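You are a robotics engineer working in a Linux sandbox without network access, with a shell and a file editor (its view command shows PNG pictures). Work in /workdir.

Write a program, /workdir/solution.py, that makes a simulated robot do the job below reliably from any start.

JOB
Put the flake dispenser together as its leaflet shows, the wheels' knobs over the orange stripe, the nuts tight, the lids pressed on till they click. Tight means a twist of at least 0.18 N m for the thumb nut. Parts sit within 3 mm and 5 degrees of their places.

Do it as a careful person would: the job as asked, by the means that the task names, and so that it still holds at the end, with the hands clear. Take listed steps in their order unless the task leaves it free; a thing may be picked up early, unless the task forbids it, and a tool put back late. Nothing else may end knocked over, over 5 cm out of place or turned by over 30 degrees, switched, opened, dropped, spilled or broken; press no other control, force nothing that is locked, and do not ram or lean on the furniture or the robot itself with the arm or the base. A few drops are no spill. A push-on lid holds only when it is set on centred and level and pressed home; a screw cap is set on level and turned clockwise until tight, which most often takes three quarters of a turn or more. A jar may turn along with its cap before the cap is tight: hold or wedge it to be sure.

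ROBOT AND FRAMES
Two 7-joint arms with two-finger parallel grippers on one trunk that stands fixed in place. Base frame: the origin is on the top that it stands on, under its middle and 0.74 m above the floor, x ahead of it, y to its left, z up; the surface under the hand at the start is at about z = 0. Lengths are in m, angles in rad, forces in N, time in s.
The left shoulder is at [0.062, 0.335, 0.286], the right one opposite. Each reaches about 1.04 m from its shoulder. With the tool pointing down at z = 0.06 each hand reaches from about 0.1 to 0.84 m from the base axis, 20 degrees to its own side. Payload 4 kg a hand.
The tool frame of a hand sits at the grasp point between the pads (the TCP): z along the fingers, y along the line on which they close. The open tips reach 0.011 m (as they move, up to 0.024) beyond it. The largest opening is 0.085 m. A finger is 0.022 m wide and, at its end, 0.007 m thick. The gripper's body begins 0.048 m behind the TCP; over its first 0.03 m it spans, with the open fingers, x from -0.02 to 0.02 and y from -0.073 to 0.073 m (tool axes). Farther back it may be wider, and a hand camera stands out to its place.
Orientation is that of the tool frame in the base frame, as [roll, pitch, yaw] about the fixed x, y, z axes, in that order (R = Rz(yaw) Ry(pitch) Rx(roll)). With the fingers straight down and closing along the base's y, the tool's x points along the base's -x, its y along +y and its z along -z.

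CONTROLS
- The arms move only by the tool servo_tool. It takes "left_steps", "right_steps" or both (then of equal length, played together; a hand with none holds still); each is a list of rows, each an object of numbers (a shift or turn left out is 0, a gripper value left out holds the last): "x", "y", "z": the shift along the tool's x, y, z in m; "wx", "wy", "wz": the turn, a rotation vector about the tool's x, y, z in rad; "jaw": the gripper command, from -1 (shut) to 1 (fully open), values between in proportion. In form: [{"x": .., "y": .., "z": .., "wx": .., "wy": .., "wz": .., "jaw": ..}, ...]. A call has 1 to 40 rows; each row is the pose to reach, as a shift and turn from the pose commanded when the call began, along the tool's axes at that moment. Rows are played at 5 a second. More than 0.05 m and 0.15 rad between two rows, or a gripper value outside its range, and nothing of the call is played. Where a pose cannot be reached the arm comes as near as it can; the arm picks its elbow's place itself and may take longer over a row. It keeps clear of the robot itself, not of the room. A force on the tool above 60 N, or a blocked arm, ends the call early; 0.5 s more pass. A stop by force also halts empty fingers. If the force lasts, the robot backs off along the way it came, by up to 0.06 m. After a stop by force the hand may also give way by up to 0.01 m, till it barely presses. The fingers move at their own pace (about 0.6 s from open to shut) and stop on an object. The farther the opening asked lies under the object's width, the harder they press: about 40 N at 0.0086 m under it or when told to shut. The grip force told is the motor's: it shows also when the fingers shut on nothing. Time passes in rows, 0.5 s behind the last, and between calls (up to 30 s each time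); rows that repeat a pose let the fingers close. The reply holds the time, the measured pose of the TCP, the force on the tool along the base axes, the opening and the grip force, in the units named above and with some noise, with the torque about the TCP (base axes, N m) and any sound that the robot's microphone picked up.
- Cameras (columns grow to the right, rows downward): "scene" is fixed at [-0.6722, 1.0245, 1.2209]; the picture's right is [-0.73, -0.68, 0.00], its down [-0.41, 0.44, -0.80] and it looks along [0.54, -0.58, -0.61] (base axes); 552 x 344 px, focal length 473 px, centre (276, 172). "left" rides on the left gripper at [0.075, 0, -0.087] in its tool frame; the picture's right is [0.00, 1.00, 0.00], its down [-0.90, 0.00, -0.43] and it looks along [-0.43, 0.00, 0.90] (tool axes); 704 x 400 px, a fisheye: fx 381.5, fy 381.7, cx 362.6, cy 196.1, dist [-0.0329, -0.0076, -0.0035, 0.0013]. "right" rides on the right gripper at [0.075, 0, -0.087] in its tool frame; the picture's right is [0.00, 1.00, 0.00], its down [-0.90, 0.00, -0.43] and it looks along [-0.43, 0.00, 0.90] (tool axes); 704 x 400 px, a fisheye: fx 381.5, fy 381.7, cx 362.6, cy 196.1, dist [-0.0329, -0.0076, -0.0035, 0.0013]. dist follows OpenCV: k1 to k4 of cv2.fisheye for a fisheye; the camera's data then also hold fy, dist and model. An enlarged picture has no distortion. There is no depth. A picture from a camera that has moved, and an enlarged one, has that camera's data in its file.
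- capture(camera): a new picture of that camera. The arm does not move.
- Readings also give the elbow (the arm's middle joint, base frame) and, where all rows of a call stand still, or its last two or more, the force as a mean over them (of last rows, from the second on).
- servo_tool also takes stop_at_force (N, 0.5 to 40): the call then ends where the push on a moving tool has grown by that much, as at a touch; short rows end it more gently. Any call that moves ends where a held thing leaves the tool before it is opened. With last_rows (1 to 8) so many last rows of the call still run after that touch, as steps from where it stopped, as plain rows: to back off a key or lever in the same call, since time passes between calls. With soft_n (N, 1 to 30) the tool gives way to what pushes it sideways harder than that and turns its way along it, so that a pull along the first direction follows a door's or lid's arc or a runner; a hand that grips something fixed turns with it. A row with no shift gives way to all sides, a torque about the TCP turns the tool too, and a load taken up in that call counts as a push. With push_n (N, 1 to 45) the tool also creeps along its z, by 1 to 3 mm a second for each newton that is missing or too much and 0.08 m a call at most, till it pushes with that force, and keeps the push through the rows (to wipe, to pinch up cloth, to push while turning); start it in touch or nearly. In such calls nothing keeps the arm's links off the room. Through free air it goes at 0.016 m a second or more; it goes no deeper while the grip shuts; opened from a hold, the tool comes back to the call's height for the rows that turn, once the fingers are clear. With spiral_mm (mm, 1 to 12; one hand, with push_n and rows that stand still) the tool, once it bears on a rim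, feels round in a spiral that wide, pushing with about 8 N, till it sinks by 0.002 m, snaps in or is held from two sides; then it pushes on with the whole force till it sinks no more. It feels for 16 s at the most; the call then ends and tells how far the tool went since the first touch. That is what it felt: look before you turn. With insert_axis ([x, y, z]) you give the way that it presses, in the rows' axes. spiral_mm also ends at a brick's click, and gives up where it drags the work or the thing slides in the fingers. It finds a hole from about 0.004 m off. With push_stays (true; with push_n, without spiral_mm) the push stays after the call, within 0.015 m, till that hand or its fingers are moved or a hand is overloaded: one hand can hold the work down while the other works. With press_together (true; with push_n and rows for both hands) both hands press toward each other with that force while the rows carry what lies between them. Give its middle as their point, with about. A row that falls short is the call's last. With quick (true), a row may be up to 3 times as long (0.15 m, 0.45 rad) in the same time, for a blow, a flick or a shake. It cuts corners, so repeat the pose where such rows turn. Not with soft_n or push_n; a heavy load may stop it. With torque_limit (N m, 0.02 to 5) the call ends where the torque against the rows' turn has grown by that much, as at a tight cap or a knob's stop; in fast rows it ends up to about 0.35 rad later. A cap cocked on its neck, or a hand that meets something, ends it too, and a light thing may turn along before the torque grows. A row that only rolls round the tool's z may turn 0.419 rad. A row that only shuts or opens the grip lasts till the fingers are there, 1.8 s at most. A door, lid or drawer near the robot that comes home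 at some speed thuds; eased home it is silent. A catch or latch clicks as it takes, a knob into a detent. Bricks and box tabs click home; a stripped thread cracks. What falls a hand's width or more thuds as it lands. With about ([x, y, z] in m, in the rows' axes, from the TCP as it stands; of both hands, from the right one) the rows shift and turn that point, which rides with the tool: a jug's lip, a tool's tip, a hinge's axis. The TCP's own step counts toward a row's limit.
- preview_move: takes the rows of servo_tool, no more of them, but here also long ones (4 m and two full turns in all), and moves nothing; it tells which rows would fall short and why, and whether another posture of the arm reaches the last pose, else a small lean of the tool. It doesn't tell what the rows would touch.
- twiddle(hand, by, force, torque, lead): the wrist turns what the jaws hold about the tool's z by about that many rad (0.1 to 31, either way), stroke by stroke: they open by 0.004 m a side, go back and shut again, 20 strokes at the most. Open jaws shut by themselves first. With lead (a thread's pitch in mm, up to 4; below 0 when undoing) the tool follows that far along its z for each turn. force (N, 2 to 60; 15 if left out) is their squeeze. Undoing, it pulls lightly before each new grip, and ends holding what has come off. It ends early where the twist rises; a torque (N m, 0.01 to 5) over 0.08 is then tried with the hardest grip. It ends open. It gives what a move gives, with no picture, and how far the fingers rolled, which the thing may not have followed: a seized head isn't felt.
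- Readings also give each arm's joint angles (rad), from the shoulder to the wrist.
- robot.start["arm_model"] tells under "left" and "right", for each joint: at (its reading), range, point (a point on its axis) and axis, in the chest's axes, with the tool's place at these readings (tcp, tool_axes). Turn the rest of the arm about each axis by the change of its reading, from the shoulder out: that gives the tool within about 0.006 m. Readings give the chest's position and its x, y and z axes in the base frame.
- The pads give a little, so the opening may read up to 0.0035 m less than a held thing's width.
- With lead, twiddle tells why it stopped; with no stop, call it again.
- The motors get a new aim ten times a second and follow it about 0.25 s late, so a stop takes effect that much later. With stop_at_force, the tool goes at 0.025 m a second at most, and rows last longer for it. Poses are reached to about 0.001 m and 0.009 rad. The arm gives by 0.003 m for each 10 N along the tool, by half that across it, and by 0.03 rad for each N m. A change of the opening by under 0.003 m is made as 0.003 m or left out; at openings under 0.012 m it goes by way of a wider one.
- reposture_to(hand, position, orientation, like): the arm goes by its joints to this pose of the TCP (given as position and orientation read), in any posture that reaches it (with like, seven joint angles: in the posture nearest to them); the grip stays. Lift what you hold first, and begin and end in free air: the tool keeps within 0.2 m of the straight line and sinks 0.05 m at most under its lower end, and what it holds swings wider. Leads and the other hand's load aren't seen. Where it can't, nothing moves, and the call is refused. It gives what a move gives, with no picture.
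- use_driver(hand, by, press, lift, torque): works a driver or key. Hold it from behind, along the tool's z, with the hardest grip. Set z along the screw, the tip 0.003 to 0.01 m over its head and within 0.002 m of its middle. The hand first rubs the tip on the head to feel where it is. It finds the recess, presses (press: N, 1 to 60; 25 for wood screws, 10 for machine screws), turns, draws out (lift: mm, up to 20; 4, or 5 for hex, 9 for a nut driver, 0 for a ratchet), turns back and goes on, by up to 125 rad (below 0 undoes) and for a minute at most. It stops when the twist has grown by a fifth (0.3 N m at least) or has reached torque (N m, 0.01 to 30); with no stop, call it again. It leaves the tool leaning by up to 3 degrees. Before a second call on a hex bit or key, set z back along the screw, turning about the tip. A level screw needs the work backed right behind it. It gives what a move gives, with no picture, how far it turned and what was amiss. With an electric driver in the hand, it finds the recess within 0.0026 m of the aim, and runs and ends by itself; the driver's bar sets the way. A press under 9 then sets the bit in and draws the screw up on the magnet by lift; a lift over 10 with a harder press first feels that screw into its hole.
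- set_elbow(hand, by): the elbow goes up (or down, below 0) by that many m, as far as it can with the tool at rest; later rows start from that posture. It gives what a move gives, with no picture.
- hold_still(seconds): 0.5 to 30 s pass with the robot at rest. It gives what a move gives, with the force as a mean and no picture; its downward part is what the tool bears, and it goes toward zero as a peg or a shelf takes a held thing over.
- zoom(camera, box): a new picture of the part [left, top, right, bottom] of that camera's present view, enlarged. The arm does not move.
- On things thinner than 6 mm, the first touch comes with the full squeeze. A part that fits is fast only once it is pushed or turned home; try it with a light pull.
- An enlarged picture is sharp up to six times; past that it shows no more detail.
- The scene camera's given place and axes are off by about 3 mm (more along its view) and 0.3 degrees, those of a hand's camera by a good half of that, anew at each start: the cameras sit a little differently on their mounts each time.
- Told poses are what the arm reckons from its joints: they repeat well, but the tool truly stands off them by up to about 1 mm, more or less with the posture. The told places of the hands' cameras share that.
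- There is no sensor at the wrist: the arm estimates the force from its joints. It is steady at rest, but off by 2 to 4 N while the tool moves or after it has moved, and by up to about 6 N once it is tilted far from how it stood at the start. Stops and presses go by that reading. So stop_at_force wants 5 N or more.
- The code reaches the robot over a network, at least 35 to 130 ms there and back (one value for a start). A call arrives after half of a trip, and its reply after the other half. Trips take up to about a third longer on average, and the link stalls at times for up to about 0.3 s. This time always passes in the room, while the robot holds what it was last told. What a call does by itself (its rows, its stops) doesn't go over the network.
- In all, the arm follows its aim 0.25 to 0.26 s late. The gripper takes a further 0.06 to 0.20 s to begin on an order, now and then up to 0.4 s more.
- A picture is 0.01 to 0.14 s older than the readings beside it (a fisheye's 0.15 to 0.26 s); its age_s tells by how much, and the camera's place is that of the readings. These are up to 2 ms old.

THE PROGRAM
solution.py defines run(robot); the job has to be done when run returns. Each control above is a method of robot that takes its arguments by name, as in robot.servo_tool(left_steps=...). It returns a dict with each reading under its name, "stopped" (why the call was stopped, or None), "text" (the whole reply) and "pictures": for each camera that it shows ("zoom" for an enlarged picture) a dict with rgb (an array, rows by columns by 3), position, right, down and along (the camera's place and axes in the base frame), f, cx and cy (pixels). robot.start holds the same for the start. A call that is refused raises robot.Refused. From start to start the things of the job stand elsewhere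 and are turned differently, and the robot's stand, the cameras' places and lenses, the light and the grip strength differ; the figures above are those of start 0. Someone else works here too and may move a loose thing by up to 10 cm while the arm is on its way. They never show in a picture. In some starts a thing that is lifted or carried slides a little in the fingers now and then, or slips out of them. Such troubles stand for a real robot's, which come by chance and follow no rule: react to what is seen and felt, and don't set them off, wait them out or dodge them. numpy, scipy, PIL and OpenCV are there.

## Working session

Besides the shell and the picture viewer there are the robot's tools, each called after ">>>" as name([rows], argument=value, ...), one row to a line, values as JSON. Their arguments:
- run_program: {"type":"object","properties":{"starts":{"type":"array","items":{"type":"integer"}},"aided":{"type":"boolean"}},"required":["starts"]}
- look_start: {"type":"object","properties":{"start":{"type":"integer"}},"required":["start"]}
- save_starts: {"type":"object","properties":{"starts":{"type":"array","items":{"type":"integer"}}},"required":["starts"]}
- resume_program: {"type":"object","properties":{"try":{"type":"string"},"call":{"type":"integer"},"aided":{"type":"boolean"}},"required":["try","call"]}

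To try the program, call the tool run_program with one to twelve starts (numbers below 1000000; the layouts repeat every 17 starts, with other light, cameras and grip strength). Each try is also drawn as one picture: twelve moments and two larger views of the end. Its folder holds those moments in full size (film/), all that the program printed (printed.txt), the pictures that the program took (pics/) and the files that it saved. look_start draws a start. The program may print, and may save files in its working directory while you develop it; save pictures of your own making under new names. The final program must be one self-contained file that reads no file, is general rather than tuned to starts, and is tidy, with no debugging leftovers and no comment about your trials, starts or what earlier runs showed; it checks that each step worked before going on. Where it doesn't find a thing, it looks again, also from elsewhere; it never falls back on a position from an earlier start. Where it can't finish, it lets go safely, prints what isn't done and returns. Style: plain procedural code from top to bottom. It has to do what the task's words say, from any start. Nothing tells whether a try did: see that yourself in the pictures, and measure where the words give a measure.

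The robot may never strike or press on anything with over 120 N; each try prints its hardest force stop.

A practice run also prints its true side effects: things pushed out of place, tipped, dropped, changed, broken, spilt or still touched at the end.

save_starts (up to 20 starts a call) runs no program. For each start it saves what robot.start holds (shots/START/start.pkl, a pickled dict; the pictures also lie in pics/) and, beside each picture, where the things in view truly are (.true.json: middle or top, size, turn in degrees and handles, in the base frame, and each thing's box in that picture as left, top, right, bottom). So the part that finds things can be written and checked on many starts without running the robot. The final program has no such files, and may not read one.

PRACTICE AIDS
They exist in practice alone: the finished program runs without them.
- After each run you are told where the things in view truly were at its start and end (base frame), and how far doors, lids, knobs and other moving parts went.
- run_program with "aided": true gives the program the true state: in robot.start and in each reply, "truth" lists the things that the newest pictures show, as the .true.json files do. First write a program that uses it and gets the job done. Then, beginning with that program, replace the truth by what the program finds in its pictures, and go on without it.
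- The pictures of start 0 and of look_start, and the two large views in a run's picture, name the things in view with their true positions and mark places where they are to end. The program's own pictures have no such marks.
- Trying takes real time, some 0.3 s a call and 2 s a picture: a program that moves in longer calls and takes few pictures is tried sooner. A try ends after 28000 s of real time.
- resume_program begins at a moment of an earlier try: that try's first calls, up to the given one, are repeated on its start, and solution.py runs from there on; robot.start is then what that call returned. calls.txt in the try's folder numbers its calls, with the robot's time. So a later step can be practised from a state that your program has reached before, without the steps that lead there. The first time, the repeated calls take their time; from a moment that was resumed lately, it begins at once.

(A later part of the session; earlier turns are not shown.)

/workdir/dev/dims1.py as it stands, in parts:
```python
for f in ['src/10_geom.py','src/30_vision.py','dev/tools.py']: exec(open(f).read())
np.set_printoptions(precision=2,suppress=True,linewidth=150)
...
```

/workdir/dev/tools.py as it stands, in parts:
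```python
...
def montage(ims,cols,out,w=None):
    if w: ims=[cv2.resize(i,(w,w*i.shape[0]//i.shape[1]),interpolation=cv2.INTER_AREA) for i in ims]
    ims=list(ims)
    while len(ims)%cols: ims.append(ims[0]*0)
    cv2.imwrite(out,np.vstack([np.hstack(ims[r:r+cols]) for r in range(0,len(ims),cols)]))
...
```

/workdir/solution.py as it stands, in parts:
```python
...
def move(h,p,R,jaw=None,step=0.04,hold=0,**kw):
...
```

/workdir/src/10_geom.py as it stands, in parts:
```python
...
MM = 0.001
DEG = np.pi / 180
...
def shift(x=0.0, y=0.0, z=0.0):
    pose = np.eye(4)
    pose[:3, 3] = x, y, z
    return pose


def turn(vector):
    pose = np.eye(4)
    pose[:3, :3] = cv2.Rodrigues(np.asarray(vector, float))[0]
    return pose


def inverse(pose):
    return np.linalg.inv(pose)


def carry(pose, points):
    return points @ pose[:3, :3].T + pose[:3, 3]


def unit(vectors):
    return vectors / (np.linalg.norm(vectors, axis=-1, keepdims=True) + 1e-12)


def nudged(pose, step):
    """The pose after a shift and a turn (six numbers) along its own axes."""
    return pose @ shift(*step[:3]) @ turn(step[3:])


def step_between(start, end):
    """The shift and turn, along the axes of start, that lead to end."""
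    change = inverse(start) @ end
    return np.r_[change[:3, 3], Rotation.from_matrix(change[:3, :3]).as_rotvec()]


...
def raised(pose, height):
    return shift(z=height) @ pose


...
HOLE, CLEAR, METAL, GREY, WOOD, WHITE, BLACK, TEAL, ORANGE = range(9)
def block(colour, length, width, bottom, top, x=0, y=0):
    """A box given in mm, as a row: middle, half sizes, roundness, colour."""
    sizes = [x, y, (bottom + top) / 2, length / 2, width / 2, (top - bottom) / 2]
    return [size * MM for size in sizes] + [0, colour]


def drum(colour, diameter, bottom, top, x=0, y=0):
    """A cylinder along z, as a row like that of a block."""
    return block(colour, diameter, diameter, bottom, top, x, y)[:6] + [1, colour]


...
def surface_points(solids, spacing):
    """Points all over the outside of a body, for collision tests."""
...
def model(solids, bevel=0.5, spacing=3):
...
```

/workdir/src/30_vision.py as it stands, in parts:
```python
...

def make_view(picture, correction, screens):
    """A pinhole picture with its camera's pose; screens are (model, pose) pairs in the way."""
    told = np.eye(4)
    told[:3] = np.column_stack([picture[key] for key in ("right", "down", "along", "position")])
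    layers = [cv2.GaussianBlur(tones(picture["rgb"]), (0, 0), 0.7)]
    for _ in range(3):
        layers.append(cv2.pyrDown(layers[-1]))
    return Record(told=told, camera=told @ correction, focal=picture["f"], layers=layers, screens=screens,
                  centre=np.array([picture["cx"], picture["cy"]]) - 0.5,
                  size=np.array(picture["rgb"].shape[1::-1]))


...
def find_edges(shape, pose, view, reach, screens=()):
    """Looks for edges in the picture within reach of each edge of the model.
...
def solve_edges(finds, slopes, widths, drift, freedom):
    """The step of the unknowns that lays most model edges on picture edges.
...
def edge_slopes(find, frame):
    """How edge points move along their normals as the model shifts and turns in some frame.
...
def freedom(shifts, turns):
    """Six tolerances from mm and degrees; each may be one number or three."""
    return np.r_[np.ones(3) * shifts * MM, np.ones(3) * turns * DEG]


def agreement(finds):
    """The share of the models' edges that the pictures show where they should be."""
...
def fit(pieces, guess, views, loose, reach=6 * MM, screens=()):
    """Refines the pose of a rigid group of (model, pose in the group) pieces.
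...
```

View /workdir/v/a.png

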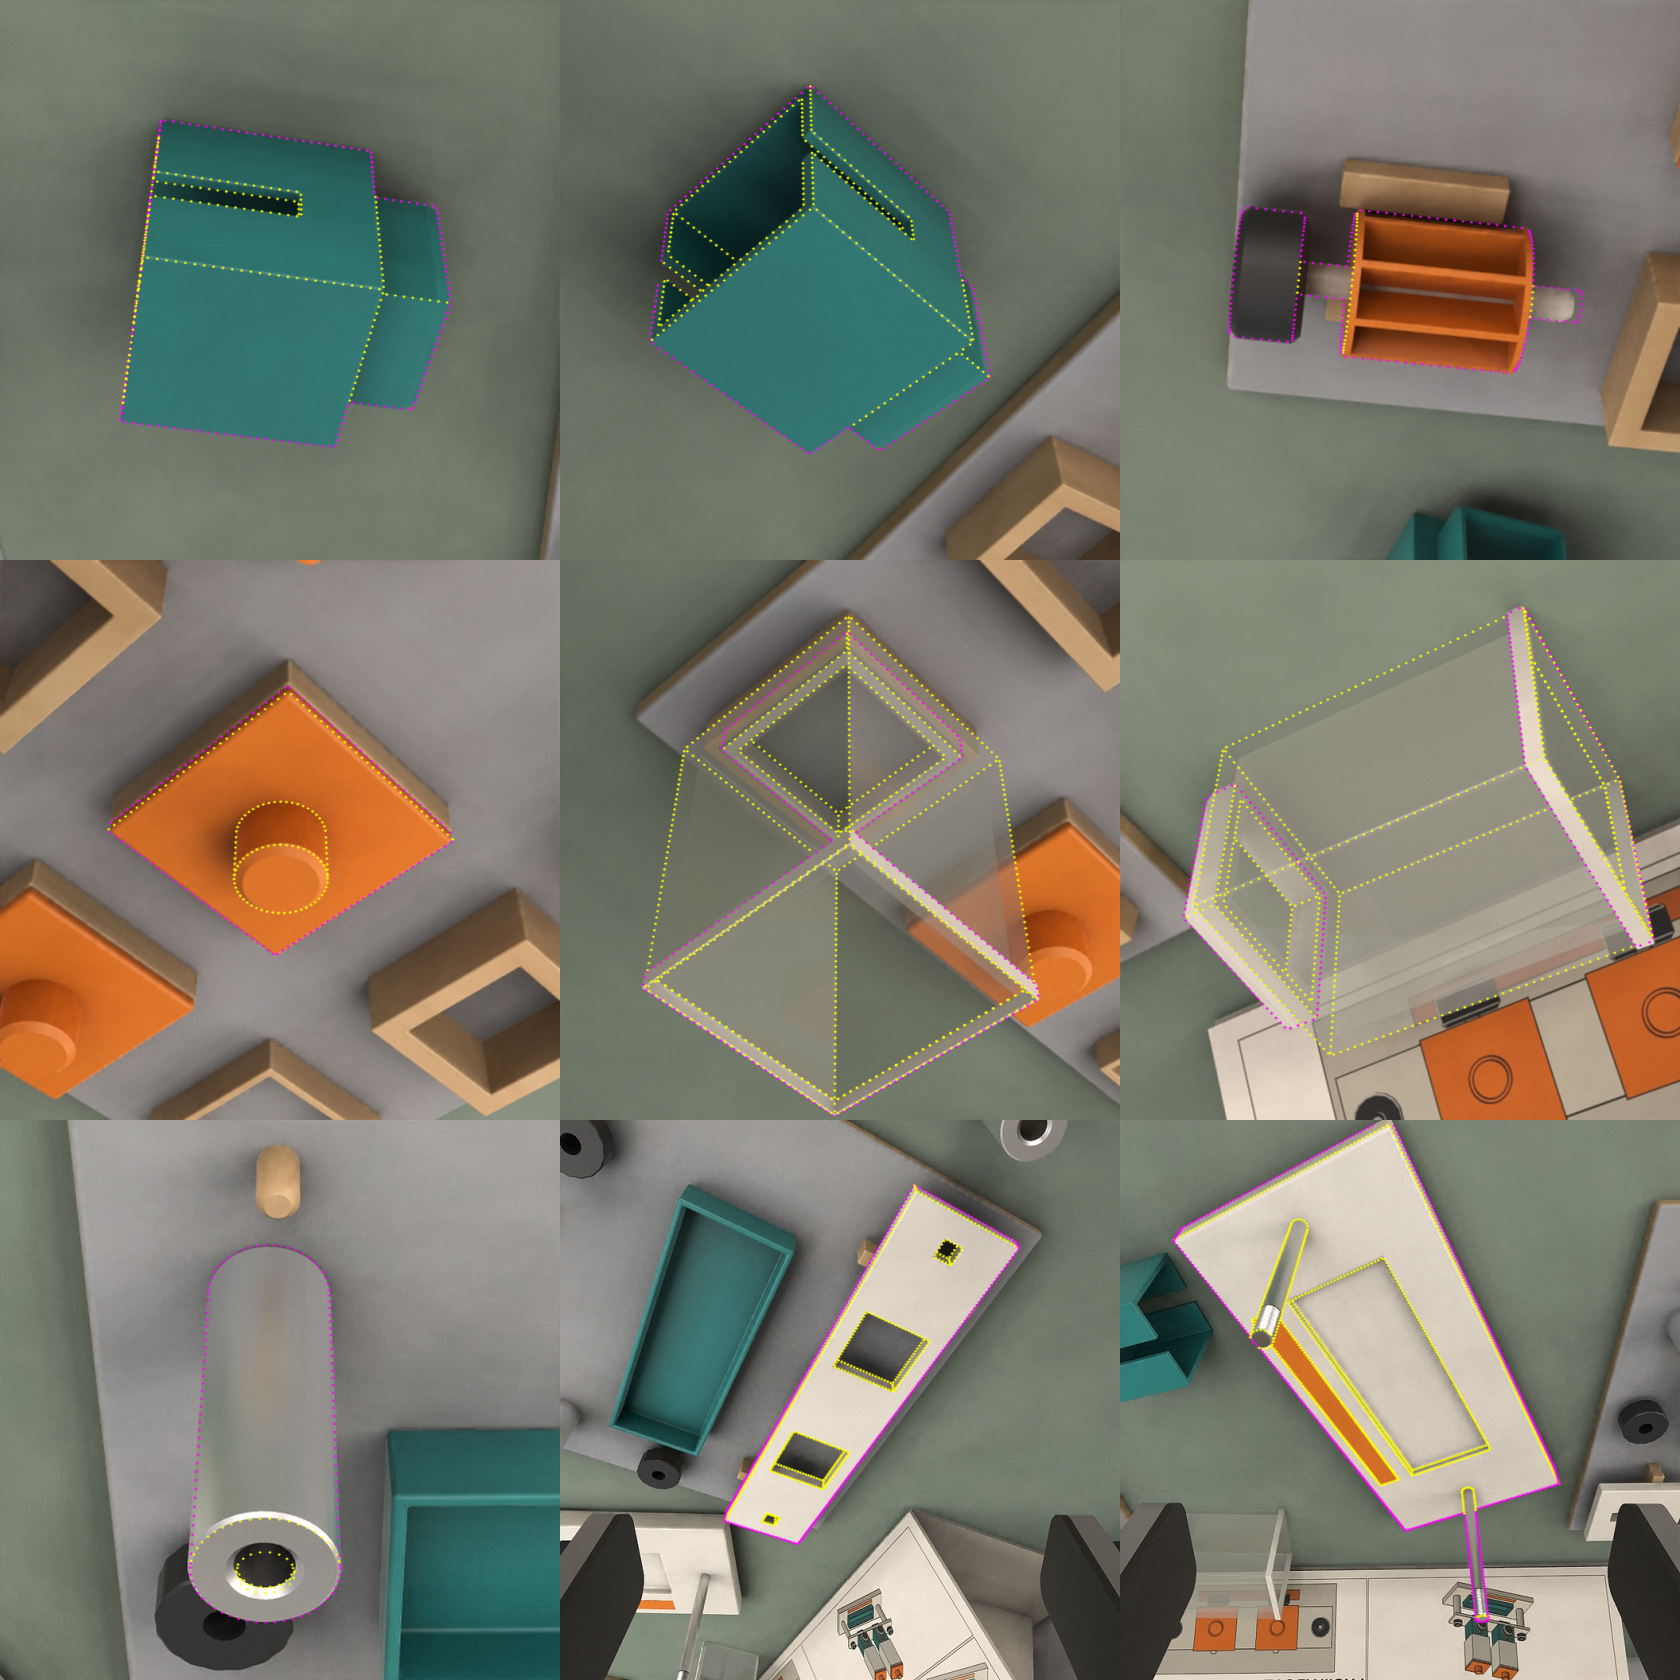

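```bash
cd /workdir; cat > src/40_motion.py <<'E'
# ---------------------------------------------------------------- arms and cameras

HANDS = ("left", "right")
DOWN = np.diag([-1.0, 1, -1, 1])
OPEN = 85 * MM
ROW_KEYS = ("x", "y", "z", "wx", "wy", "wz")
rig = Record()


def other(hand):
    return HANDS[hand == "left"]


def call(control, **arguments):
    """Runs one control of the robot and keeps its readings."""
    reply = getattr(rig.robot, control)(**arguments)
    rig.readings.update(reply)
    return reply


def tool_pose(hand):
    pose = shift(*rig.readings[hand + "_position"])
    pose[:3, :3] = Rotation.from_euler("xyz", rig.readings[hand + "_orientation"]).as_matrix()
    return pose


def joints(hand):
    return np.array(rig.readings[hand + "_joint angles"])


def opening(hand):
    return rig.readings[hand + "_grip_width"]


def camera_pose(picture):
    pose = np.eye(4)
    pose[:3] = np.column_stack([picture[key] for key in ("right", "down", "along", "position")])
    pose[:3, :3] = Rotation.from_matrix(pose[:3, :3]).as_matrix()
    return pose


def set_up_rig(robot):
    rig.robot, rig.readings, rig.arms = robot, dict(robot.start), {}
    chest = np.array(robot.start["chest position"])
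    for hand in HANDS:
        told, lens = robot.start["arm_model"][hand], robot.start["pictures"][hand]
        rig.arms[hand] = Record(
            angles=np.array(told["at"]), limits=np.array(told["range"]), axes=unit(np.array(told["axis"])),
            points=np.array(told["point"]) + chest, tool=tool_pose(hand), lens=lens,
            mount=inverse(tool_pose(hand)) @ camera_pose(lens), calibration=np.zeros(7), held=None)


def forward(hand, angles):
    """The tool's pose, and a point on each joint's axis and that axis, at these joint angles."""
    arm, moved, points, axes = rig.arms[hand], np.eye(4), [], []
    for point, axis, change in zip(arm.points, arm.axes, angles - arm.angles):
        points.append(carry(moved, point))
        axes.append(moved[:3, :3] @ axis)
        joint = turn(axis * change)
        joint[:3, 3] = point - joint[:3, :3] @ point
        moved = moved @ joint
    return moved @ arm.tool, np.array(points), np.array(axes)


def posture(hand, pose):
    """Joint angles, elbow up and well inside their ranges, that reach the pose; or None."""
    arm = rig.arms[hand]
    wrist = pose[:3, 3] - np.linalg.norm(arm.tool[:3, 3] - arm.points[5]) * pose[:3, 2] - arm.points[1]
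    upper, lower = (np.linalg.norm(arm.points[joint + 2] - arm.points[joint]) for joint in (1, 3))
    span = np.linalg.norm(wrist)
    if not 0.24 < span < 0.98 * (upper + lower):
        return None
    elbow = np.arccos((span ** 2 - upper ** 2 - lower ** 2) / (2 * upper * lower))
    shoulder = np.arccos(wrist[2] / span) - np.arcsin(lower * np.sin(elbow) / span)
    angles = np.array([np.arctan2(wrist[1], wrist[0]) * arm.axes[0, 2], shoulder, 0, elbow, 0, 1, 0])
    free = [0, 1, 3, 4, 5]
    for _ in range(25):
        reached, points, axes = forward(hand, angles)
        error = np.r_[pose[:3, 3] - reached[:3, 3], 0.3 * (pose[:3, 2] - reached[:3, 2])]
        if np.linalg.norm(error) < 0.5 * MM:
            roll = np.arctan2(pose[:3, 0] @ reached[:3, 1], pose[:3, 0] @ reached[:3, 0])
            angles[6] = roll * np.sign(axes[6] @ reached[:3, 2])
            room = np.minimum(angles - arm.limits[:, 0], arm.limits[:, 1] - angles)
            return angles if (room > [0.5, 0.2, 0, 0.06, 0.3, 0.1, 0.3]).all() and angles[5] > 0.3 else None
        slopes = np.hstack([np.cross(axes, reached[:3, 3] - points), 0.3 * np.cross(axes, reached[:3, 2])])[free]
        step = np.linalg.solve(slopes @ slopes.T + 1e-5 * np.eye(5), slopes @ error)
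        angles[free] += step / max(1, np.abs(step).max() / 0.5)
    return None


E
cat > dev/e2.py <<'E'
import pickle,time
np.set_printoptions(precision=3,suppress=True,linewidth=170)
def mv(h,T,hold=0,**kw):
    s=step_between(tool_pose(h),T); n=int(max(1,np.ceil(np.linalg.norm(s[:3])/0.04),np.ceil(np.linalg.norm(s[3:])/0.13)))
    r=call('servo_tool',**{h+'_steps':[dict(zip(ROW_KEYS,map(float,s*min(i,n)/n))) for i in range(1,n+1+hold)]},**kw)
    print('  mv',h,step_between(T,tool_pose(h))*1000,r['stopped'],joints(h),r['t'],r[h+'_force'])
def rp(h,T):
    q=posture(h,T); t=time.time()
    if q is None: print('no ik'); return False
    try: r=call('reposture_to',hand=h,position=T[:3,3].tolist(),orientation=Rotation.from_matrix(T[:3,:3]).as_euler('xyz').tolist(),like=q.tolist())
    except rig.robot.Refused as e: print('refused',e,q,joints(h)); return False
    print('rp',h,step_between(T,tool_pose(h))*1000,r['stopped'],q,joints(h),r['t'],round(time.time()-t,1)); return True
def uv(h,P):
    a=rig.arms[h]; c=a.lens; v=carry(inverse(tool_pose(h)@a.mount),np.array(P))
    r=np.hypot(v[0],v[1]); th=np.arctan2(r,v[2]); k=c['dist']
    td=th*(1+k[0]*th**2+k[1]*th**4+k[2]*th**6+k[3]*th**8)
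    return c['cx']+c['f']*td*v[0]/max(r,1e-9),c['cy']+c['fy']*td*v[1]/max(r,1e-9),np.linalg.norm(v)
data=[]
def snap(h,P,rad,tag):
    u,v,d=uv(h,P); s=381*rad/d
    b=[int(max(0,u-s)),int(max(0,v-s)),int(min(704,u+s)),int(min(400,v+s))]
    p=call('zoom',camera=h,box=b)['pictures']['zoom']
    data.append(dict(tag=tag,hand=h,pic=p,tool={k:tool_pose(k) for k in HANDS},open={k:opening(k) for k in HANDS}))
def aim(h,P,d,yaw,tilt):
    T=shift(*P)@turn(Z*yaw*DEG)@DOWN@turn(Y*tilt*DEG)
    return T@shift(*-carry(rig.arms[h].mount,d*unit(np.array([0,-0.15,1]))))
def run(robot):
    set_up_rig(robot)
    b=[t for t in robot.start['truth'] if t['name']=='dispenser base'][0]; print(b)
    park={h:shift(0.3,s*0.45,0.33)@turn(Z*s*1.6)@DOWN for h,s in zip(HANDS,(1,-1))}
    for h in HANDS: rp(h,park[h])
    P=np.array(b['centre'])-0.04*Z
    for h,s in zip(HANDS,(1,-1)):
        for d,yaw,tilt in [(.42,0,10),(.33,60,15),(.42,120,15),(.33,180,15),(.42,240,10),(.33,120,-10),(.36,30,-10)]:
            T=aim(h,P,d,s*yaw,tilt)
            if rp(h,T):
                call('hold_still',seconds=0.5); print('    ',step_between(T,tool_pose(h))*1000)
                snap(h,P,0.16,'cal')
        for k in range(3): mv(h,T)
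        for k in range(2): mv(h,T@shift(0.0005))
        for j in (1,0,-1,1):
            call('servo_tool',**{h+'_steps':[{'jaw':j}]*3}); print(opening(h),rig.readings['t'])
            snap(h,carry(tool_pose(h),np.array([0,0,-0.01])),0.055,'fing')
        rp(h,park[h])
    rp('left',shift(0.33,0.2,0.4)@turn(Z*-90*DEG)@DOWN@turn(Y*-55*DEG)@turn(Z*90*DEG))
    for yaw in (0,-90,-180):
        rp('right',shift(0.35,-0.22,0.25)@turn(Z*yaw*DEG)@DOWN)
        call('servo_tool',right_steps=[{'jaw':0}]*3)
        snap('left',[0.35,-0.22,0.34],0.15,'grip')
    pickle.dump((b,data),open('data.pkl','wb'))
    print('\n'*3000)
E
cat src/10_geom.py src/40_motion.py dev/e2.py > solution.py
```

```text
(no output)
```

>>> run_program(starts=[6,3], aided=true)

```text
start 6: the program ran to its end; ended at 132 s after 81 calls; force stops 0; side effects: none; picture: runs/006_start6/film.png
truly, at the start (base frame, m): dispenser base middle [0.334, 0.055, 0.05], turned 26.0 degrees; crumb catcher middle [0.352, 0.315, 0.011], turned -89.0 degrees; bridge plate middle [0.442, 0.316, 0.019], turned -89.0 degrees; pillar middle [0.424, 0.486, 0.028], turned -65.0 degrees; chute middle [0.293, -0.095, 0.019], turned 16.0 degrees; paddle wheel middle [0.3, -0.224, 0.019], turned -87.0 degrees; hopper middle [0.501, -0.083, 0.023], turned -1.0 degrees; pillar middle [0.296, 0.217, 0.036], turned -51.0 degrees; chute middle [0.353, -0.499, 0.019], turned -100.0 degrees; paddle wheel middle [0.307, -0.364, 0.019], turned -87.0 degrees; hopper middle [0.485, -0.375, 0.051], turned -87.0 degrees; thumb nut middle [0.276, 0.387, 0.009], turned -73.0 degrees; hopper lid middle [0.391, -0.29, 0.018], turned -87.0 degrees; thumb nut middle [0.364, 0.208, 0.009], turned -65.0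 degrees; hopper lid middle [0.48, -0.285, 0.018], turned -87.0 degrees; dispenser leaflet middle [0.643, 0.029, 0.126], turned -88.0 degrees
truly, at the end (base frame, m): dispenser base middle [0.334, 0.055, 0.05], turned 26.0 degrees; crumb catcher middle [0.352, 0.315, 0.011], turned -89.0 degrees; bridge plate middle [0.442, 0.316, 0.019], turned -89.0 degrees; pillar middle [0.424, 0.486, 0.028], turned -65.0 degrees; chute middle [0.293, -0.095, 0.019], turned 16.0 degrees; paddle wheel middle [0.3, -0.224, 0.019], turned -87.0 degrees; hopper middle [0.501, -0.083, 0.023], turned -1.0 degrees; pillar middle [0.296, 0.217, 0.036], turned -51.0 degrees; chute middle [0.353, -0.499, 0.019], turned -100.0 degrees; paddle wheel middle [0.307, -0.364, 0.019], turned -87.0 degrees; hopper middle [0.485, -0.375, 0.051], turned -87.0 degrees; thumb nut middle [0.276, 0.387, 0.009], turned -73.0 degrees; hopper lid middle [0.391, -0.29, 0.018], turned -87.0 degrees; thumb nut middle [0.364, 0.208, 0.009], turned -65.0 degrees; hopper lid middle [0.48, -0.285, 0.018], turned -87.0 degrees; hopper board middle [0.391, -0.29, 0.007], turned -87.0 degrees

start 3: the program ran to its end; ended at 141 s after 81 calls; force stops 0; side effects: none; picture: runs/006_start3/film.png
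truly, at the start (base frame, m): dispenser base middle [0.291, 0.006, 0.049], turned 60.0 degrees; crumb catcher middle [0.387, 0.254, 0.01], turned 107.0 degrees; bridge plate middle [0.486, 0.288, 0.018], turned -93.0 degrees; pillar middle [0.359, 0.378, 0.035], turned -170.0 degrees; chute middle [0.356, -0.245, 0.037], turned -93.0 degrees; paddle wheel middle [0.268, -0.26, 0.018], turned -93.0 degrees; hopper middle [0.446, -0.251, 0.05], turned -93.0 degrees; pillar middle [0.306, 0.203, 0.035], turned -93.0 degrees; chute middle [0.345, -0.425, 0.037], turned -93.0 degrees; paddle wheel middle [0.267, -0.34, 0.018], turned -156.0 degrees; hopper middle [0.435, -0.43, 0.05], turned -93.0 degrees; thumb nut middle [0.313, 0.331, 0.008], turned -93.0 degrees; hopper lid middle [0.351, -0.335, 0.017], turned -93.0 degrees; thumb nut middle [0.431, 0.399, 0.008], turned -62.0 degrees; hopper lid middle [0.44, -0.34, 0.017], turned -93.0 degrees; hopper board middle [0.351, -0.335, 0.006], turned -93.0 degrees
truly, at the end (base frame, m): dispenser base middle [0.291, 0.006, 0.049], turned 60.0 degrees; crumb catcher middle [0.387, 0.254, 0.01], turned 107.0 degrees; bridge plate middle [0.486, 0.288, 0.018], turned -93.0 degrees; pillar middle [0.359, 0.378, 0.035], turned -170.0 degrees; chute middle [0.356, -0.245, 0.037], turned -93.0 degrees; paddle wheel middle [0.268, -0.26, 0.018], turned -93.0 degrees; hopper middle [0.446, -0.251, 0.05], turned -93.0 degrees; pillar middle [0.306, 0.203, 0.035], turned -93.0 degrees; chute middle [0.345, -0.425, 0.037], turned -93.0 degrees; paddle wheel middle [0.267, -0.34, 0.018], turned -156.0 degrees; hopper middle [0.435, -0.43, 0.05], turned -93.0 degrees; thumb nut middle [0.313, 0.331, 0.008], turned -93.0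 degrees; hopper lid middle [0.351, -0.335, 0.017], turned -93.0 degrees; thumb nut middle [0.431, 0.399, 0.008], turned -62.0 degrees; hopper lid middle [0.44, -0.34, 0.017], turned -93.0 degrees; hopper board middle [0.351, -0.335, 0.006], turned -93.0 degrees
```

```bash
cd /workdir; grep -v '^$' runs/006_start6/printed.txt | cut -c1-200 | head -30; cat > dev/cal1.py <<'E'
for f in ['src/10_geom.py','src/30_vision.py','src/40_motion.py','dev/tools.py']: exec(open(f).read())
np.set_printoptions(precision=2,suppress=True,linewidth=150)
def base(t=16,rl=152,rw=57,ry=0,rz=11,rx=108,rody=0,d=8,sl=150,sw=14,sy=-45,top=113):
    return [block(WHITE,260,120,0,t),block(HOLE,rl,rw,rz,t,y=ry),block(ORANGE,sl,sw,t,t+0.2,y=sy)]+[drum(METAL,d,t,top,x=s*rx,y=rody) for s in (-1,1)]
m=model(base(),1.5,5)
def mk(d,c):
    p=dict(d['pic']); p['f']*=1+c[6]
    v=make_view(p,nudged(np.eye(4),c[:6]),[]); v.rgb=p['rgb']; return v
ims=[]
for run in sys.argv[1:]:
  b,data=pickle.load(open(run+'/data.pkl','rb'))
  for h in HANDS:
   for ff in (1e-6,0.02):
    ds=[d for d in data if d['hand']==h and d['tag']=='cal']
    c=np.zeros(7); pose=shift(*b['centre'])@shift(z=-.057)@turn(Z*b['yaw']*DEG); p0=pose
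    for reach in [12,8,5,3,2,1.5,1,1]:
        vs=[mk(d,c) for d in ds]; fs=[find_edges(m,pose,v,max(reach,1.5)*MM) for v in vs]; sl=[]
        for f,v in zip(fs,vs):
            fr=inverse(v.camera)@pose; cs=edge_slopes(f,fr); P=carry(fr,f.points)
            sl.append(np.column_stack([edge_slopes(f,np.eye(4)),-cs,(cs[:,:2]*P[:,:2]).sum(1)]))
        st=solve_edges(fs,sl,reach*MM*np.geomspace(.5,.2,8),np.r_[step_between(p0,pose),c],np.r_[freedom(20,[0.1,0.1,5]),freedom(3,0.3),ff])
        pose=nudged(pose,st[:6]); c+=st[6:]
    vs=[mk(d,c) for d in ds]
    print(run,h,len(ds),'cam',c[:3]*1000,c[3:6]/DEG,round(c[6]*100,2),'base',(pose-p0)[:3,3]*1000,round(agreement(fs),3))
    if ff>0.01:
      for v in vs:
        p,s=fit([(m,np.eye(4))],pose,[v],freedom(5,[.01,.01,1]),reach=3*MM); print('    ',(p-pose)[:3,3]*1000,round(step_between(pose,p)[5]/DEG,2),round(s,2),end='')
      print()
b,data=pickle.load(open(sys.argv[1]+'/data.pkl','rb'))
montage([d['pic']['rgb'][:,:,::-1] for d in data if d['tag']=='fing'][:3]+[d['pic']['rgb'][:,:,::-1] for d in data if d['tag']=='grip'],3,'v/a.png',600)
E
python3 dev/cal1.py runs/006_start6 runs/006_start3
```

```text
{'name': 'dispenser base', 'centre': [0.334, 0.055, 0.05], 'size': [0.26, 0.12, 0.114], 'yaw': 26.0, 'tilt': 0, 'foot_top_z': [-0.007, 0.107]}
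rp left [ 0.     0.     0.1    1.593  2.    -0.594] None [-0.47  -0.094  0.     1.874 -0.     1.361  2.011] [-0.588 -0.093 -0.105  1.871 -0.012  1.36   2.026] 2.7 1.5
rp right [0.406 0.188 0.3   1.593 0.    0.593] None [-0.468 -0.093  0.     1.873  0.     1.362  2.01 ] [-0.454 -0.093  0.01   1.873  0.002  1.361  2.007] 6.3 1.9
rp left [ 0.39  -0.542 -0.224 -3.868 -1.536  1.566] None [ 0.685  0.299  0.     1.451 -0.111  1.527  2.469] [ 0.675  0.302 -0.017  1.447 -0.101  1.529  2.461] 10.0 2.1
     [ 0.227 -0.042 -0.456 -3.663 -1.534  0.398]
rp left [-0.02  -0.342  0.026  0.77   2.2   -1.348] None [ 0.474  0.25   0.     1.853 -0.299  1.071  1.768] [ 0.457  0.253 -0.019  1.85  -0.295  1.07   1.763] 14.0 1.6
     [ 0.169 -0.355  0.18  -0.565  2.2    0.585]
rp left [-0.357  0.213 -0.226 -4.542 -1.799 -0.195] None [ 0.674 -0.06   0.     1.894 -0.108  1.065  0.414] [ 0.637 -0.058 -0.031  1.89  -0.115  1.07   0.424] 19.8 2.5
     [-0.335  0.127 -0.117 -5.058 -1.803  1.737]
rp left [-0.331  0.133  0.15  -2.11   0.199  1.932] None [ 1.05   0.12   0.     2.019  0.292  0.891 -1.222] [ 1.004  0.122 -0.052  2.018  0.3    0.892 -1.23 ] 26.4 2.8
     [-0.356  0.133  0.246 -2.11   0.199  1.932]
rp left [-0.313  0.094  0.058 -3.978  3.463  2.17 ] None [ 0.929  0.239  0.     1.532  0.161  1.441 -2.003] [ 0.955  0.237  0.028  1.534  0.159  1.436 -1.998] 30.6 1.5
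     [-0.347  0.094  0.255 -4.153  3.461  3.154]
rp left [ 0.213 -0.351 -0.448  0.022 -3.468 -2.163] None [0.842 0.515 0.    1.437 0.036 1.36  0.194] [ 0.82   0.52  -0.037  1.428  0.052  1.368  0.178] 38.8 3.3
     [ 0.181 -0.264 -0.341  0.022 -3.468 -2.163]
rp left [-0.399 -0.235 -0.213  3.078  3.528 -2.956] None [1.119 0.221 0.    1.792 0.191 1.148 1.419] [ 1.063  0.222 -0.066  1.791  0.204  1.148  1.403] 44.2 2.0
     [-0.315 -0.322 -0.025  3.078  3.528 -2.956]
  mv left [ 0.642  0.365 -0.295  0.056 -5.467 -1.962] None [ 1.07   0.223 -0.066  1.789  0.211  1.154  1.391] 46.2 [1.1, -0.5, -0.5]
  mv left [-0.167 -0.581 -0.051 -7.371 -1.497  6.892] None [ 1.065  0.23  -0.068  1.78   0.208  1.161  1.408] 46.9 [0.8, -1.3, 0.0]
  mv left [-0.184  0.448 -0.048  3.078  3.528 -2.956] None [ 1.063  0.22  -0.066  1.792  0.204  1.148  1.401] 47.7 [0.1, -0.8, -0.2]
  mv left [ 0.139  0.092  0.111  1.075  1.531 -2.95 ] None [ 1.063  0.222 -0.068  1.792  0.204  1.148  1.4  ] 48.5 [0.4, -0.4, 0.4]
  mv left [ 0.34  -0.031  0.178 -0.357 -5.473  6.892] None [ 1.068  0.225 -0.07   1.791  0.213  1.152  1.398] 49.3 [-0.2, 0.0, -0.6]
0.0853 50.4
0.0428 52.1
0.0 53.7
0.0853 55.6
rp left [-0.003  0.1    0.    -1.588 -3.003  3.405] None [-0.47  -0.094  0.     1.874 -0.     1.361  2.011] [-0.489 -0.093 -0.023  1.873  0.002  1.361  2.011] 60.4 2.5
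rp right [-0.337  0.18   0.333  0.034  1.468 -3.537] None [ 0.854  0.488  0.     1.16  -0.131  1.609  2.29 ] [ 0.867  0.49   0.026  1.157 -0.143  1.613  2.304] 64.5 2.4
     [-0.401  0.08   0.119 -0.966  1.47  -3.536]
rp right [ 0.256 -0.197  0.317 -1.695  0.2    0.382] None [ 0.701  0.381  0.     1.653 -0.293  1.079  1.529] [ 0.707  0.379  0.007  1.656 -0.297  1.075  1.531] 68.7 1.7
runs/006_start6 left 7 cam [ 0.22 -2.67  7.13] [ 0.08 -0.03 -0.  ] 0.0 base [ 0.73 -0.67  1.67] 0.924
runs/006_start6 left 7 cam [ 0.24 -2.54  5.43] [ 0.1  -0.04  0.03] 0.54 base [ 0.71 -0.67  1.54] 0.924
     [-0.04  0.06 -0.21] -0.01 0.92     [-0.07 -0.05  0.08] -0.01 0.91     [ 0.25  0.15 -0.16] -0.01 0.93     [-0.13 -0.07  0.23] -0.01 0.92     [ 0.03 -0.09 -0.27] 0.01 0.94     [ 0.01  0.12 -0.15] -0.03 0.92     [-0.18 -0.16  0.28] 0.03 0.93
runs/006_start6 right 7 cam [ 1.03 -1.49 -2.25] [ 0.01 -0.17 -0.03] 0.0 base [0.3  0.01 2.19] 0.894
runs/006_start6 right 7 cam [ 1.   -1.41 -2.86] [ 0.02 -0.16 -0.03] 0.19 base [0.31 0.01 2.14] 0.894
     [-0.12 -0.03 -0.04] 0.01 0.89     [0.06 0.   0.11] -0.01 0.9     [0.13 0.09 0.03] 0.02 0.9     [-0.06 -0.12  0.04] -0.01 0.89     [0.04 0.11 0.07] -0.02 0.9     [-0.01  0.01 -0.18] 0.05 0.87     [-0.04 -0.13  0.  ] -0.02 0.89
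runs/006_start3 left 7 cam [-0.71  1.24 -0.9 ] [-0.   -0.25  0.21] -0.0 base [-0.32  0.06  2.38] 0.904
runs/006_start3 left 7 cam [-0.71  1.2  -0.64] [-0.01 -0.25  0.21] -0.08 base [-0.32  0.06  2.4 ] 0.904
     [-0.23 -0.06 -0.1 ] 0.02 0.9     [ 0.04  0.04 -0.19] 0.0 0.92     [0.02 0.25 0.01] -0.01 0.91     [ 0.02 -0.   -0.19] -0.01 0.9     [ 0.1  -0.09 -0.27] -0.0 0.91     [ 0.04 -0.07  0.18] -0.0 0.9     [-0.12 -0.22  0.44] -0.01 0.9
runs/006_start3 right 7 cam [ 0.8  -0.83  1.05] [0.   0.01 0.25] 0.0 base [-0.1   0.33  1.75] 0.894
runs/006_start3 right 7 cam [ 0.78 -0.71 -0.04] [0.02 0.02 0.24] 0.33 base [-0.1   0.34  1.69] 0.895
     [-0.09  0.12  0.1 ] 0.01 0.91     [ 0.08 -0.25  0.12] -0.0 0.9     [ 0.14  0.2  -0.22] 0.01 0.92     [ 0.11 -0.19  0.19] -0.01 0.89     [0.02 0.27 0.11] 0.02 0.91     [-0.16  0.09 -0.03] 0.03 0.9     [-0.   -0.32 -0.33] -0.03 0.9
```

View /workdir/v/a.png

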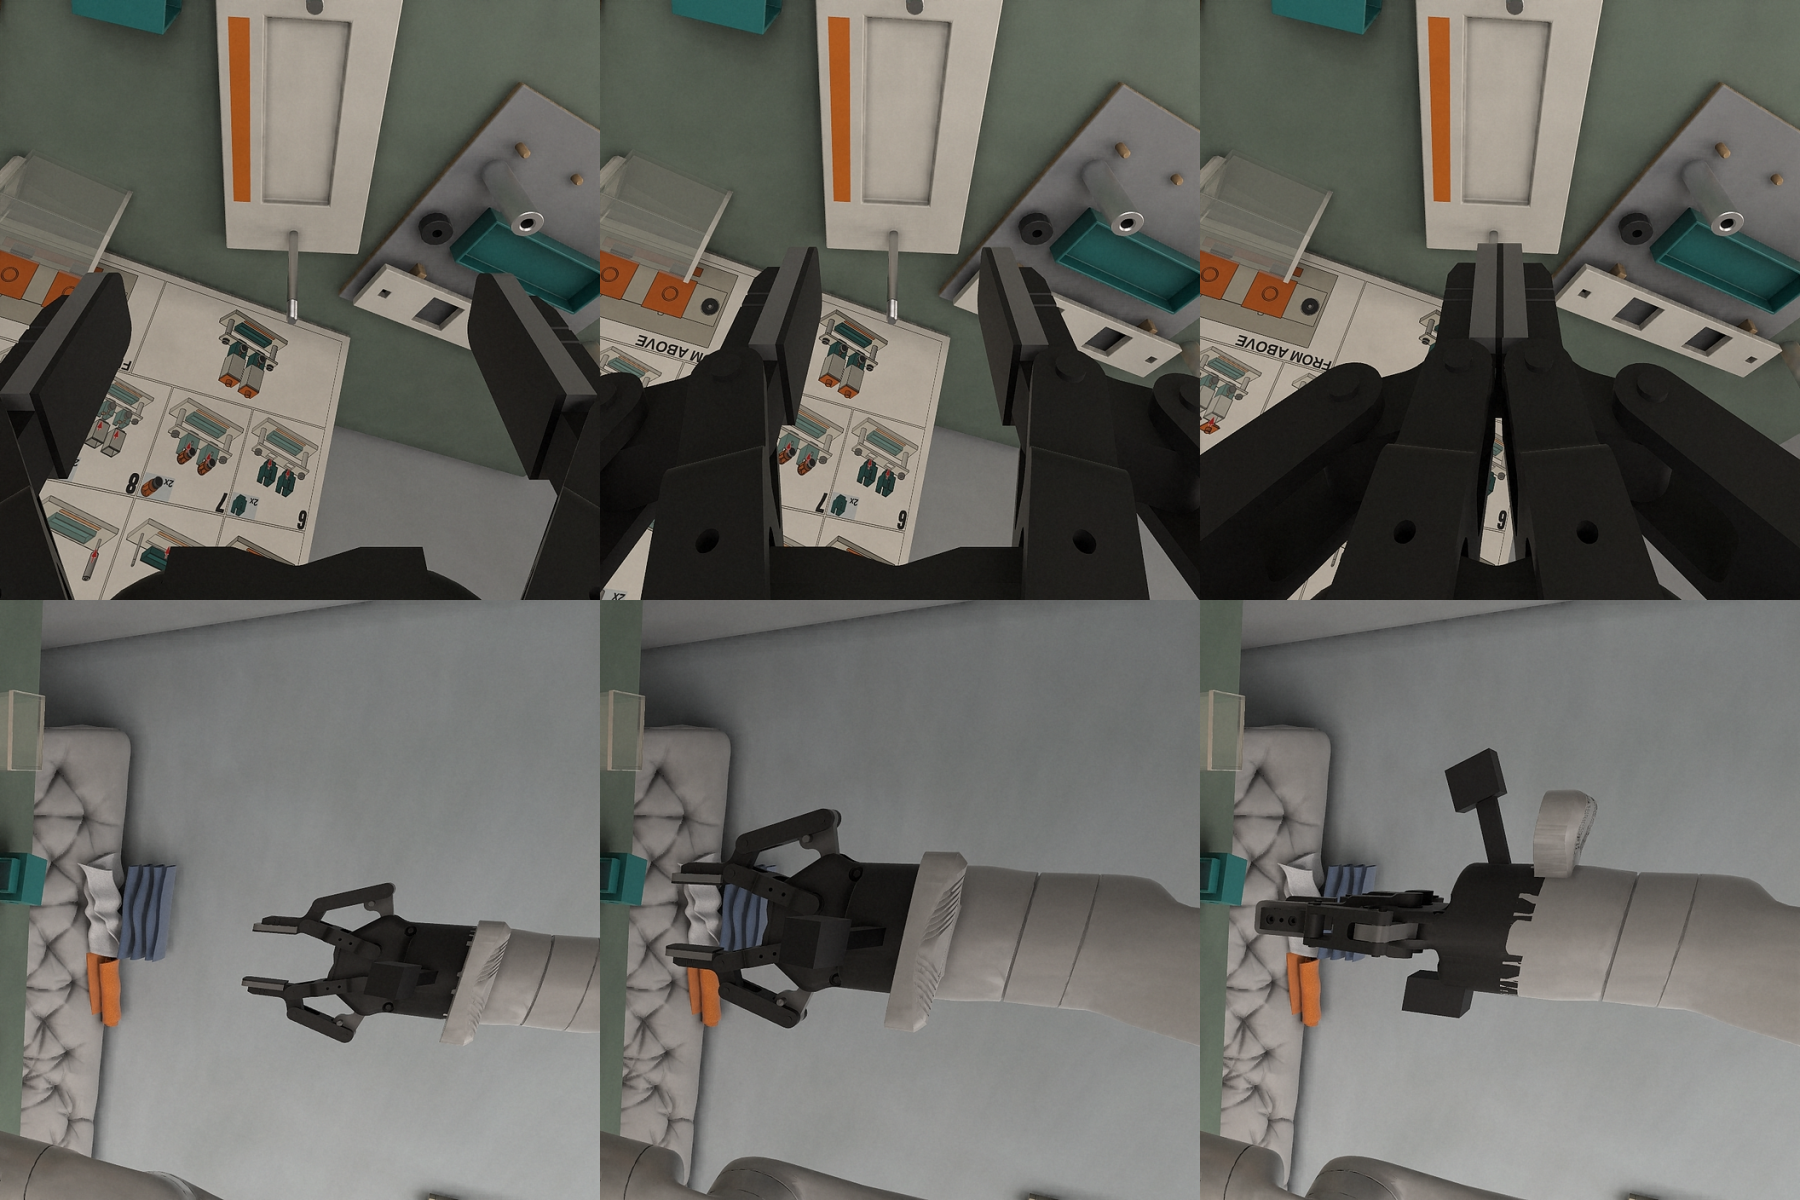

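```bash
cd /workdir; python3 - <<'E'
import pickle,numpy as np
def ray(s,u,v):
    p=pickle.load(open(f'shots/{s}/start.pkl','rb'))['pictures']['scene']
    return p['position'],p['right']*(u-p['cx'])/p['f']+p['down']*(v-p['cy'])/p['f']+p['along']
def hit(s,u,v,ax,val):
    o,d=ray(s,u,v); return np.round(o+d*(val-o[ax])/d[ax],3)
print('table15',hit(15,440,248,2,0),hit(15,127,143,2,0),hit(15,235,105,2,0))
for w in (0.72,0.8): print('shelf back',hit(15,550,118,0,w), 'front',hit(15,490,140,2,hit(15,550,118,0,w)[2]))
print('table12',hit(12,524,228,2,0),hit(12,60,154,2,0),hit(12,240,91,2,0))
print('table0',hit(0,78,224,2,0),hit(0,443,176,2,0),hit(0,300,110,2,0))
E
cat > src/20_models.py <<'E'
# ---------------------------------------------------------------- the things of the job

SIDES = (-1, 1)


def frame(colour, outer, inner, bottom, top, x=0, y=0):
    """A square tube."""
    return [block(colour, outer, outer, bottom, top, x, y), block(HOLE, inner, inner, bottom, top, x, y)]


# The base has its stripe toward -y, a chute its slots along y, a wheel its knob toward -z.
SHAPES = {
    "base": model([block(WHITE, 260, 120, 0, 18), block(HOLE, 152, 57, 13, 18),
                   block(ORANGE, 150, 14, 18, 18.2, y=-45),
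                   *[drum(METAL, 8, 18, 113, x=108 * side) for side in SIDES]], bevel=1.5, spacing=6),
    "catcher": model([block(TEAL, 150, 55, -10, 10), block(HOLE, 144.8, 49.8, -7.3, 10)], spacing=5),
    "pillar": model([drum(METAL, 22, -35, 35), drum(HOLE, 9, -34, 34),
                     drum(HOLE, 11.4, 34, 35), drum(HOLE, 11.4, -35, -34)]),
    "plate": model([block(WHITE, 250, 56, -4, 4),
                    *[block(HOLE, 37.2, 37.2, -4, 4, x=45 * side) for side in SIDES],
                    *[block(HOLE, 9.4, 9.4, -4, 4, x=108 * side) for side in SIDES]], spacing=5),
    "nut": model([drum(BLACK, 27.7, -8, 8), drum(HOLE, 8.4, -8, 8)], spacing=2.5),
    "chute": model([block(TEAL, 52, 52, -17, 35), block(TEAL, 36, 36, -35, -17),
                    block(HOLE, 46.4, 46.4, -14, 35), block(HOLE, 31.8, 31.8, -35, -14),
                    *[block(HOLE, 9.2, 2.8, 1, 35, y=24.6 * side) for side in SIDES]]),
    "wheel": model([drum(BLACK, 31, -41, -26.7), drum(WHITE, 8, -26.7, 40.5), drum(ORANGE, 35, -14.7, 26.5)]),
    "hopper": model([*frame(WHITE, 59, 58, 43, 47), block(CLEAR, 58, 58, -38, 43),
                     *frame(WHITE, 44.8, 38.6, -47, -38)], bevel=0.2, spacing=4),
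    "lid": model([block(ORANGE, 60, 60, -6, -2), drum(ORANGE, 22, -2, 13), block(ORANGE, 52, 52, -14, -6)], bevel=1),
}


@lru_cache(maxsize=None)
def gripper_with_gap(millimetres):
    half = millimetres / 2
    tip = fingertip(millimetres * MM) / MM
    solids = [block(BLACK, 66, 84, -142, -66), block(BLACK, 28, 30, -96, -58, x=-34),
              block(BLACK, 70, 34, -124, -79, x=66), block(WHITE, 50, 94, -172, -138, x=55),
              drum(WHITE, 78, -260, -142), drum(WHITE, 110, -355, -260)]
    knuckle = 62 + half * 0.25
    for side in SIDES:
        for length, inner, outer, back, front in [
                (22, half, half + 7.5, tip - 38, tip), (15, half + 7, half + 13.5, tip - 40, tip - 6),
                (35, half + 1, half + 16, tip - 54, tip - 37), (27, half + 10, half + 33, tip - 62, tip - 44),
                (39, min(half, 0.5 * half + 5), 0.5 * half + 48, -72, tip - 54), (27, 0, knuckle, -98, -62)]:
            solids.append(block(BLACK, length, outer - inner, back, front, y=side * (inner + outer) / 2))
    solids = np.array(solids)
    return Record(solids=solids, skin=surface_points(solids, 40 * MM))


def fingertip(width):
    """How far the fingertips reach beyond the TCP at an opening; they swing on links."""
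    return np.sqrt(0.0575 ** 2 - (width / 2 - 0.0057) ** 2) - 0.033


def gripper(width):
    """The model of a hand with its camera and wrist, in the tool frame."""
    return gripper_with_gap(round(width / MM))


E
python3 - <<'E'
s=open('/workdir/src/40_motion.py').read()
s=s.replace("calibration=np.zeros(7), held=None)","correction=np.eye(4),\n            aim=tool_pose(hand), held=None)")
s+='''def move(hand, *goals, width=None, stride=40 * MM, rest=0, **options):
    """Goes through the goals in straight lines. Gives why the arm was stopped, or None."""
    arm = rig.arms[hand]
    path = [arm.aim]
    for goal in goals:
        start, step = path[-1], step_between(path[-1], goal)
        count = int(max(np.linalg.norm(step[:3]) / stride, np.linalg.norm(step[3:]) / 0.14)) + 1
        path += [nudged(start, step * (index + 1) / count) for index in range(count)]
    path = path[1:] + path[-1:] * rest
    jaw = {} if width is None else {"jaw": float(np.clip(2 * width / OPEN - 1, -1, 1))}
    for first in range(0, len(path), 22):
        poses = path[first:first + 22]
        rows = [dict(zip(ROW_KEYS, step_between(arm.aim, pose).tolist()), **jaw) for pose in poses]
        stopped = call("servo_tool", **{hand + "_steps": rows}, **options)["stopped"]
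        distance, angle = gap(poses[-1], tool_pose(hand))
        if stopped or distance > 8 * MM or angle > 0.05:
            arm.aim = tool_pose(hand)
            return stopped or "fell short"
        arm.aim = poses[-1]
    return None


def reposture(hand, pose):
    """Goes to a pose by the joints, into the elbow-up posture. Tells whether it did."""
    angles = posture(hand, pose)
    if angles is None:
        return False
    try:
        stopped = call("reposture_to", hand=hand, position=pose[:3, 3].tolist(), like=angles.tolist(),
                       orientation=Rotation.from_matrix(pose[:3, :3]).as_euler("xyz").tolist())["stopped"]
    except rig.robot.Refused:
        return False
    rig.arms[hand].aim = tool_pose(hand) if stopped else pose
    return not stopped


def photograph(hand, points=None):
    """An enlarged view, from a hand's camera, of some points or of the middle of its picture."""
    arm = rig.arms[hand]
    height, width = arm.lens["rgb"].shape[:2]
    centre, half = np.array([arm.lens["cx"], arm.lens["cy"]]), height / 2
    if points is not None:
        local = carry(inverse(tool_pose(hand) @ arm.mount), points)
        angles = np.arctan2(np.linalg.norm(local[:, :2], axis=1, keepdims=True), local[:, 2:])
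        pixels = np.clip(centre + arm.lens["f"] * angles * unit(local[:, :2]), 0, [width, height])
        centre = (pixels.min(0) + pixels.max(0)) / 2
        half = np.clip(np.ptp(pixels, axis=0).max() / 2 + 15, 55, half)
    centre = np.clip(centre, half, [width - half, height - half])
    box = np.round(np.r_[centre - half, centre + half]).astype(int).tolist()
    picture = call("zoom", camera=hand, box=box)["pictures"]["zoom"]
    screens = [(gripper(opening(each)), tool_pose(each)) for each in HANDS]
    return make_view(picture, arm.correction, screens)


def viewpoint(hand, eye, yaw, lean):
    """The tool pose that puts a hand's camera at eye."""
    facing = turn(Z * yaw) @ DOWN @ turn(Y * lean)
    return shift(*eye) @ facing @ shift(*-rig.arms[hand].mount[:3, 3])


'''
open('/workdir/src/40_motion.py','w').write(s)
s=open('/workdir/src/30_vision.py').read()
s=s.replace('''    told = np.eye(4)
    told[:3] = np.column_stack([picture[key] for key in ("right", "down", "along", "position")])
''','''    told = camera_pose(picture)
''')
m=open('/workdir/src/40_motion.py').read()
i=m.index('def camera_pose'); j=m.index('def set_up_rig')
s=s.replace('def make_view',m[i:j]+'def make_view'); m=m[:i]+m[j:]
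open('/workdir/src/30_vision.py','w').write(s); open('/workdir/src/40_motion.py','w').write(m)
E
cat > dev/hook.py <<'E'


# ---- dev hook
import pickle as _pk, time as _tm, traceback as _tb
np.set_printoptions(precision=2,suppress=True,linewidth=190)
_log=[]; _call=call; _run=run; _T={'call':0}
def call(control,**a):
    t=_tm.time()
    try: r=_call(control,**a)
    except Exception as e:
        print('  !! refused',control,str(e)[:200]); raise
    _T['call']+=_tm.time()-t
    e={k:v for k,v in rig.readings.items() if k not in('pictures','arm_model')}
    e['control']=control; e['args']=a; e['corr']={h:rig.arms[h].correction for h in HANDS}
    if 'zoom' in r.get('pictures',{}): e['pic']={k:v for k,v in r['pictures']['zoom'].items() if k!='rgb'}
    _log.append(e)
    extra=[l for l in r['text'].split('\n') if not l.startswith(('t:','left_','right_','chest','left joints','right joints')) and control!='zoom' and l!='every row is in reach']
    if extra or r['stopped']: print('  [%d t=%s] %s:'%(len(_log),rig.readings['t'],control),' | '.join(extra)[:300])
    return r
def run(robot):
    t=_tm.time()
    try: _run(robot)
    except Exception: _tb.print_exc(file=__import__('sys').stdout); print('CRASH')
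    st={k:v for k,v in robot.start.items()}
    _pk.dump((st,_log),open('log.pkl','wb'))
    print('real %.0f s, in calls %.0f s, sim %s'%(_tm.time()-t,_T['call'],rig.readings['t']))
    print('\n'*3000)
E
cat > dev/e3.py <<'E'
def run(robot):
    set_up_rig(robot)
    for h,s in zip(HANDS,(1,-1)):
        p=tool_pose(h); move(h,raised(p,0.37-p[2,3]))
    for h,s in zip(HANDS,(1,-1)):
        print(reposture(h,viewpoint(h,[0.27,s*0.52,0.46],s*90*DEG,20*DEG)))
    for h,s in zip(HANDS,(1,-1)):
        for x,y,z,yaw,lean in [(.27,.52,.46,90,20),(.27,.32,.46,90,20),(.27,.12,.46,90,20),(.2,.02,.42,30,5),(.33,.12,.36,100,5),(.45,-.02,.42,185,5),(.45,.12,.46,90,20),(.45,.32,.46,90,20),(.45,.52,.46,90,20)]:
            T=viewpoint(h,[x,s*y,z],s*yaw*DEG,lean*DEG)
            print(move(h,T,rest=1),step_between(T,tool_pose(h))*1000,joints(h),posture(h,T),rig.readings['t'])
            photograph(h)
E
cat src/[1234]*.py dev/e3.py dev/hook.py > solution.py
```

```text
table15 [ 0.771 -0.629  0.   ] [0.031 0.58  0.   ] [0.609 0.612 0.   ]
shelf back [ 0.72  -0.823  0.67 ] front [ 0.527 -0.807  0.67 ]
shelf back [ 0.8   -0.788  0.623] front [ 0.593 -0.771  0.623]
table12 [ 0.628 -0.564  0.   ] [-0.182  0.632  0.   ] [0.577 0.632 0.   ]
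table0 [0.743 0.593 0.   ] [-0.11  -0.605  0.   ] [ 0.693 -0.613  0.   ]
```

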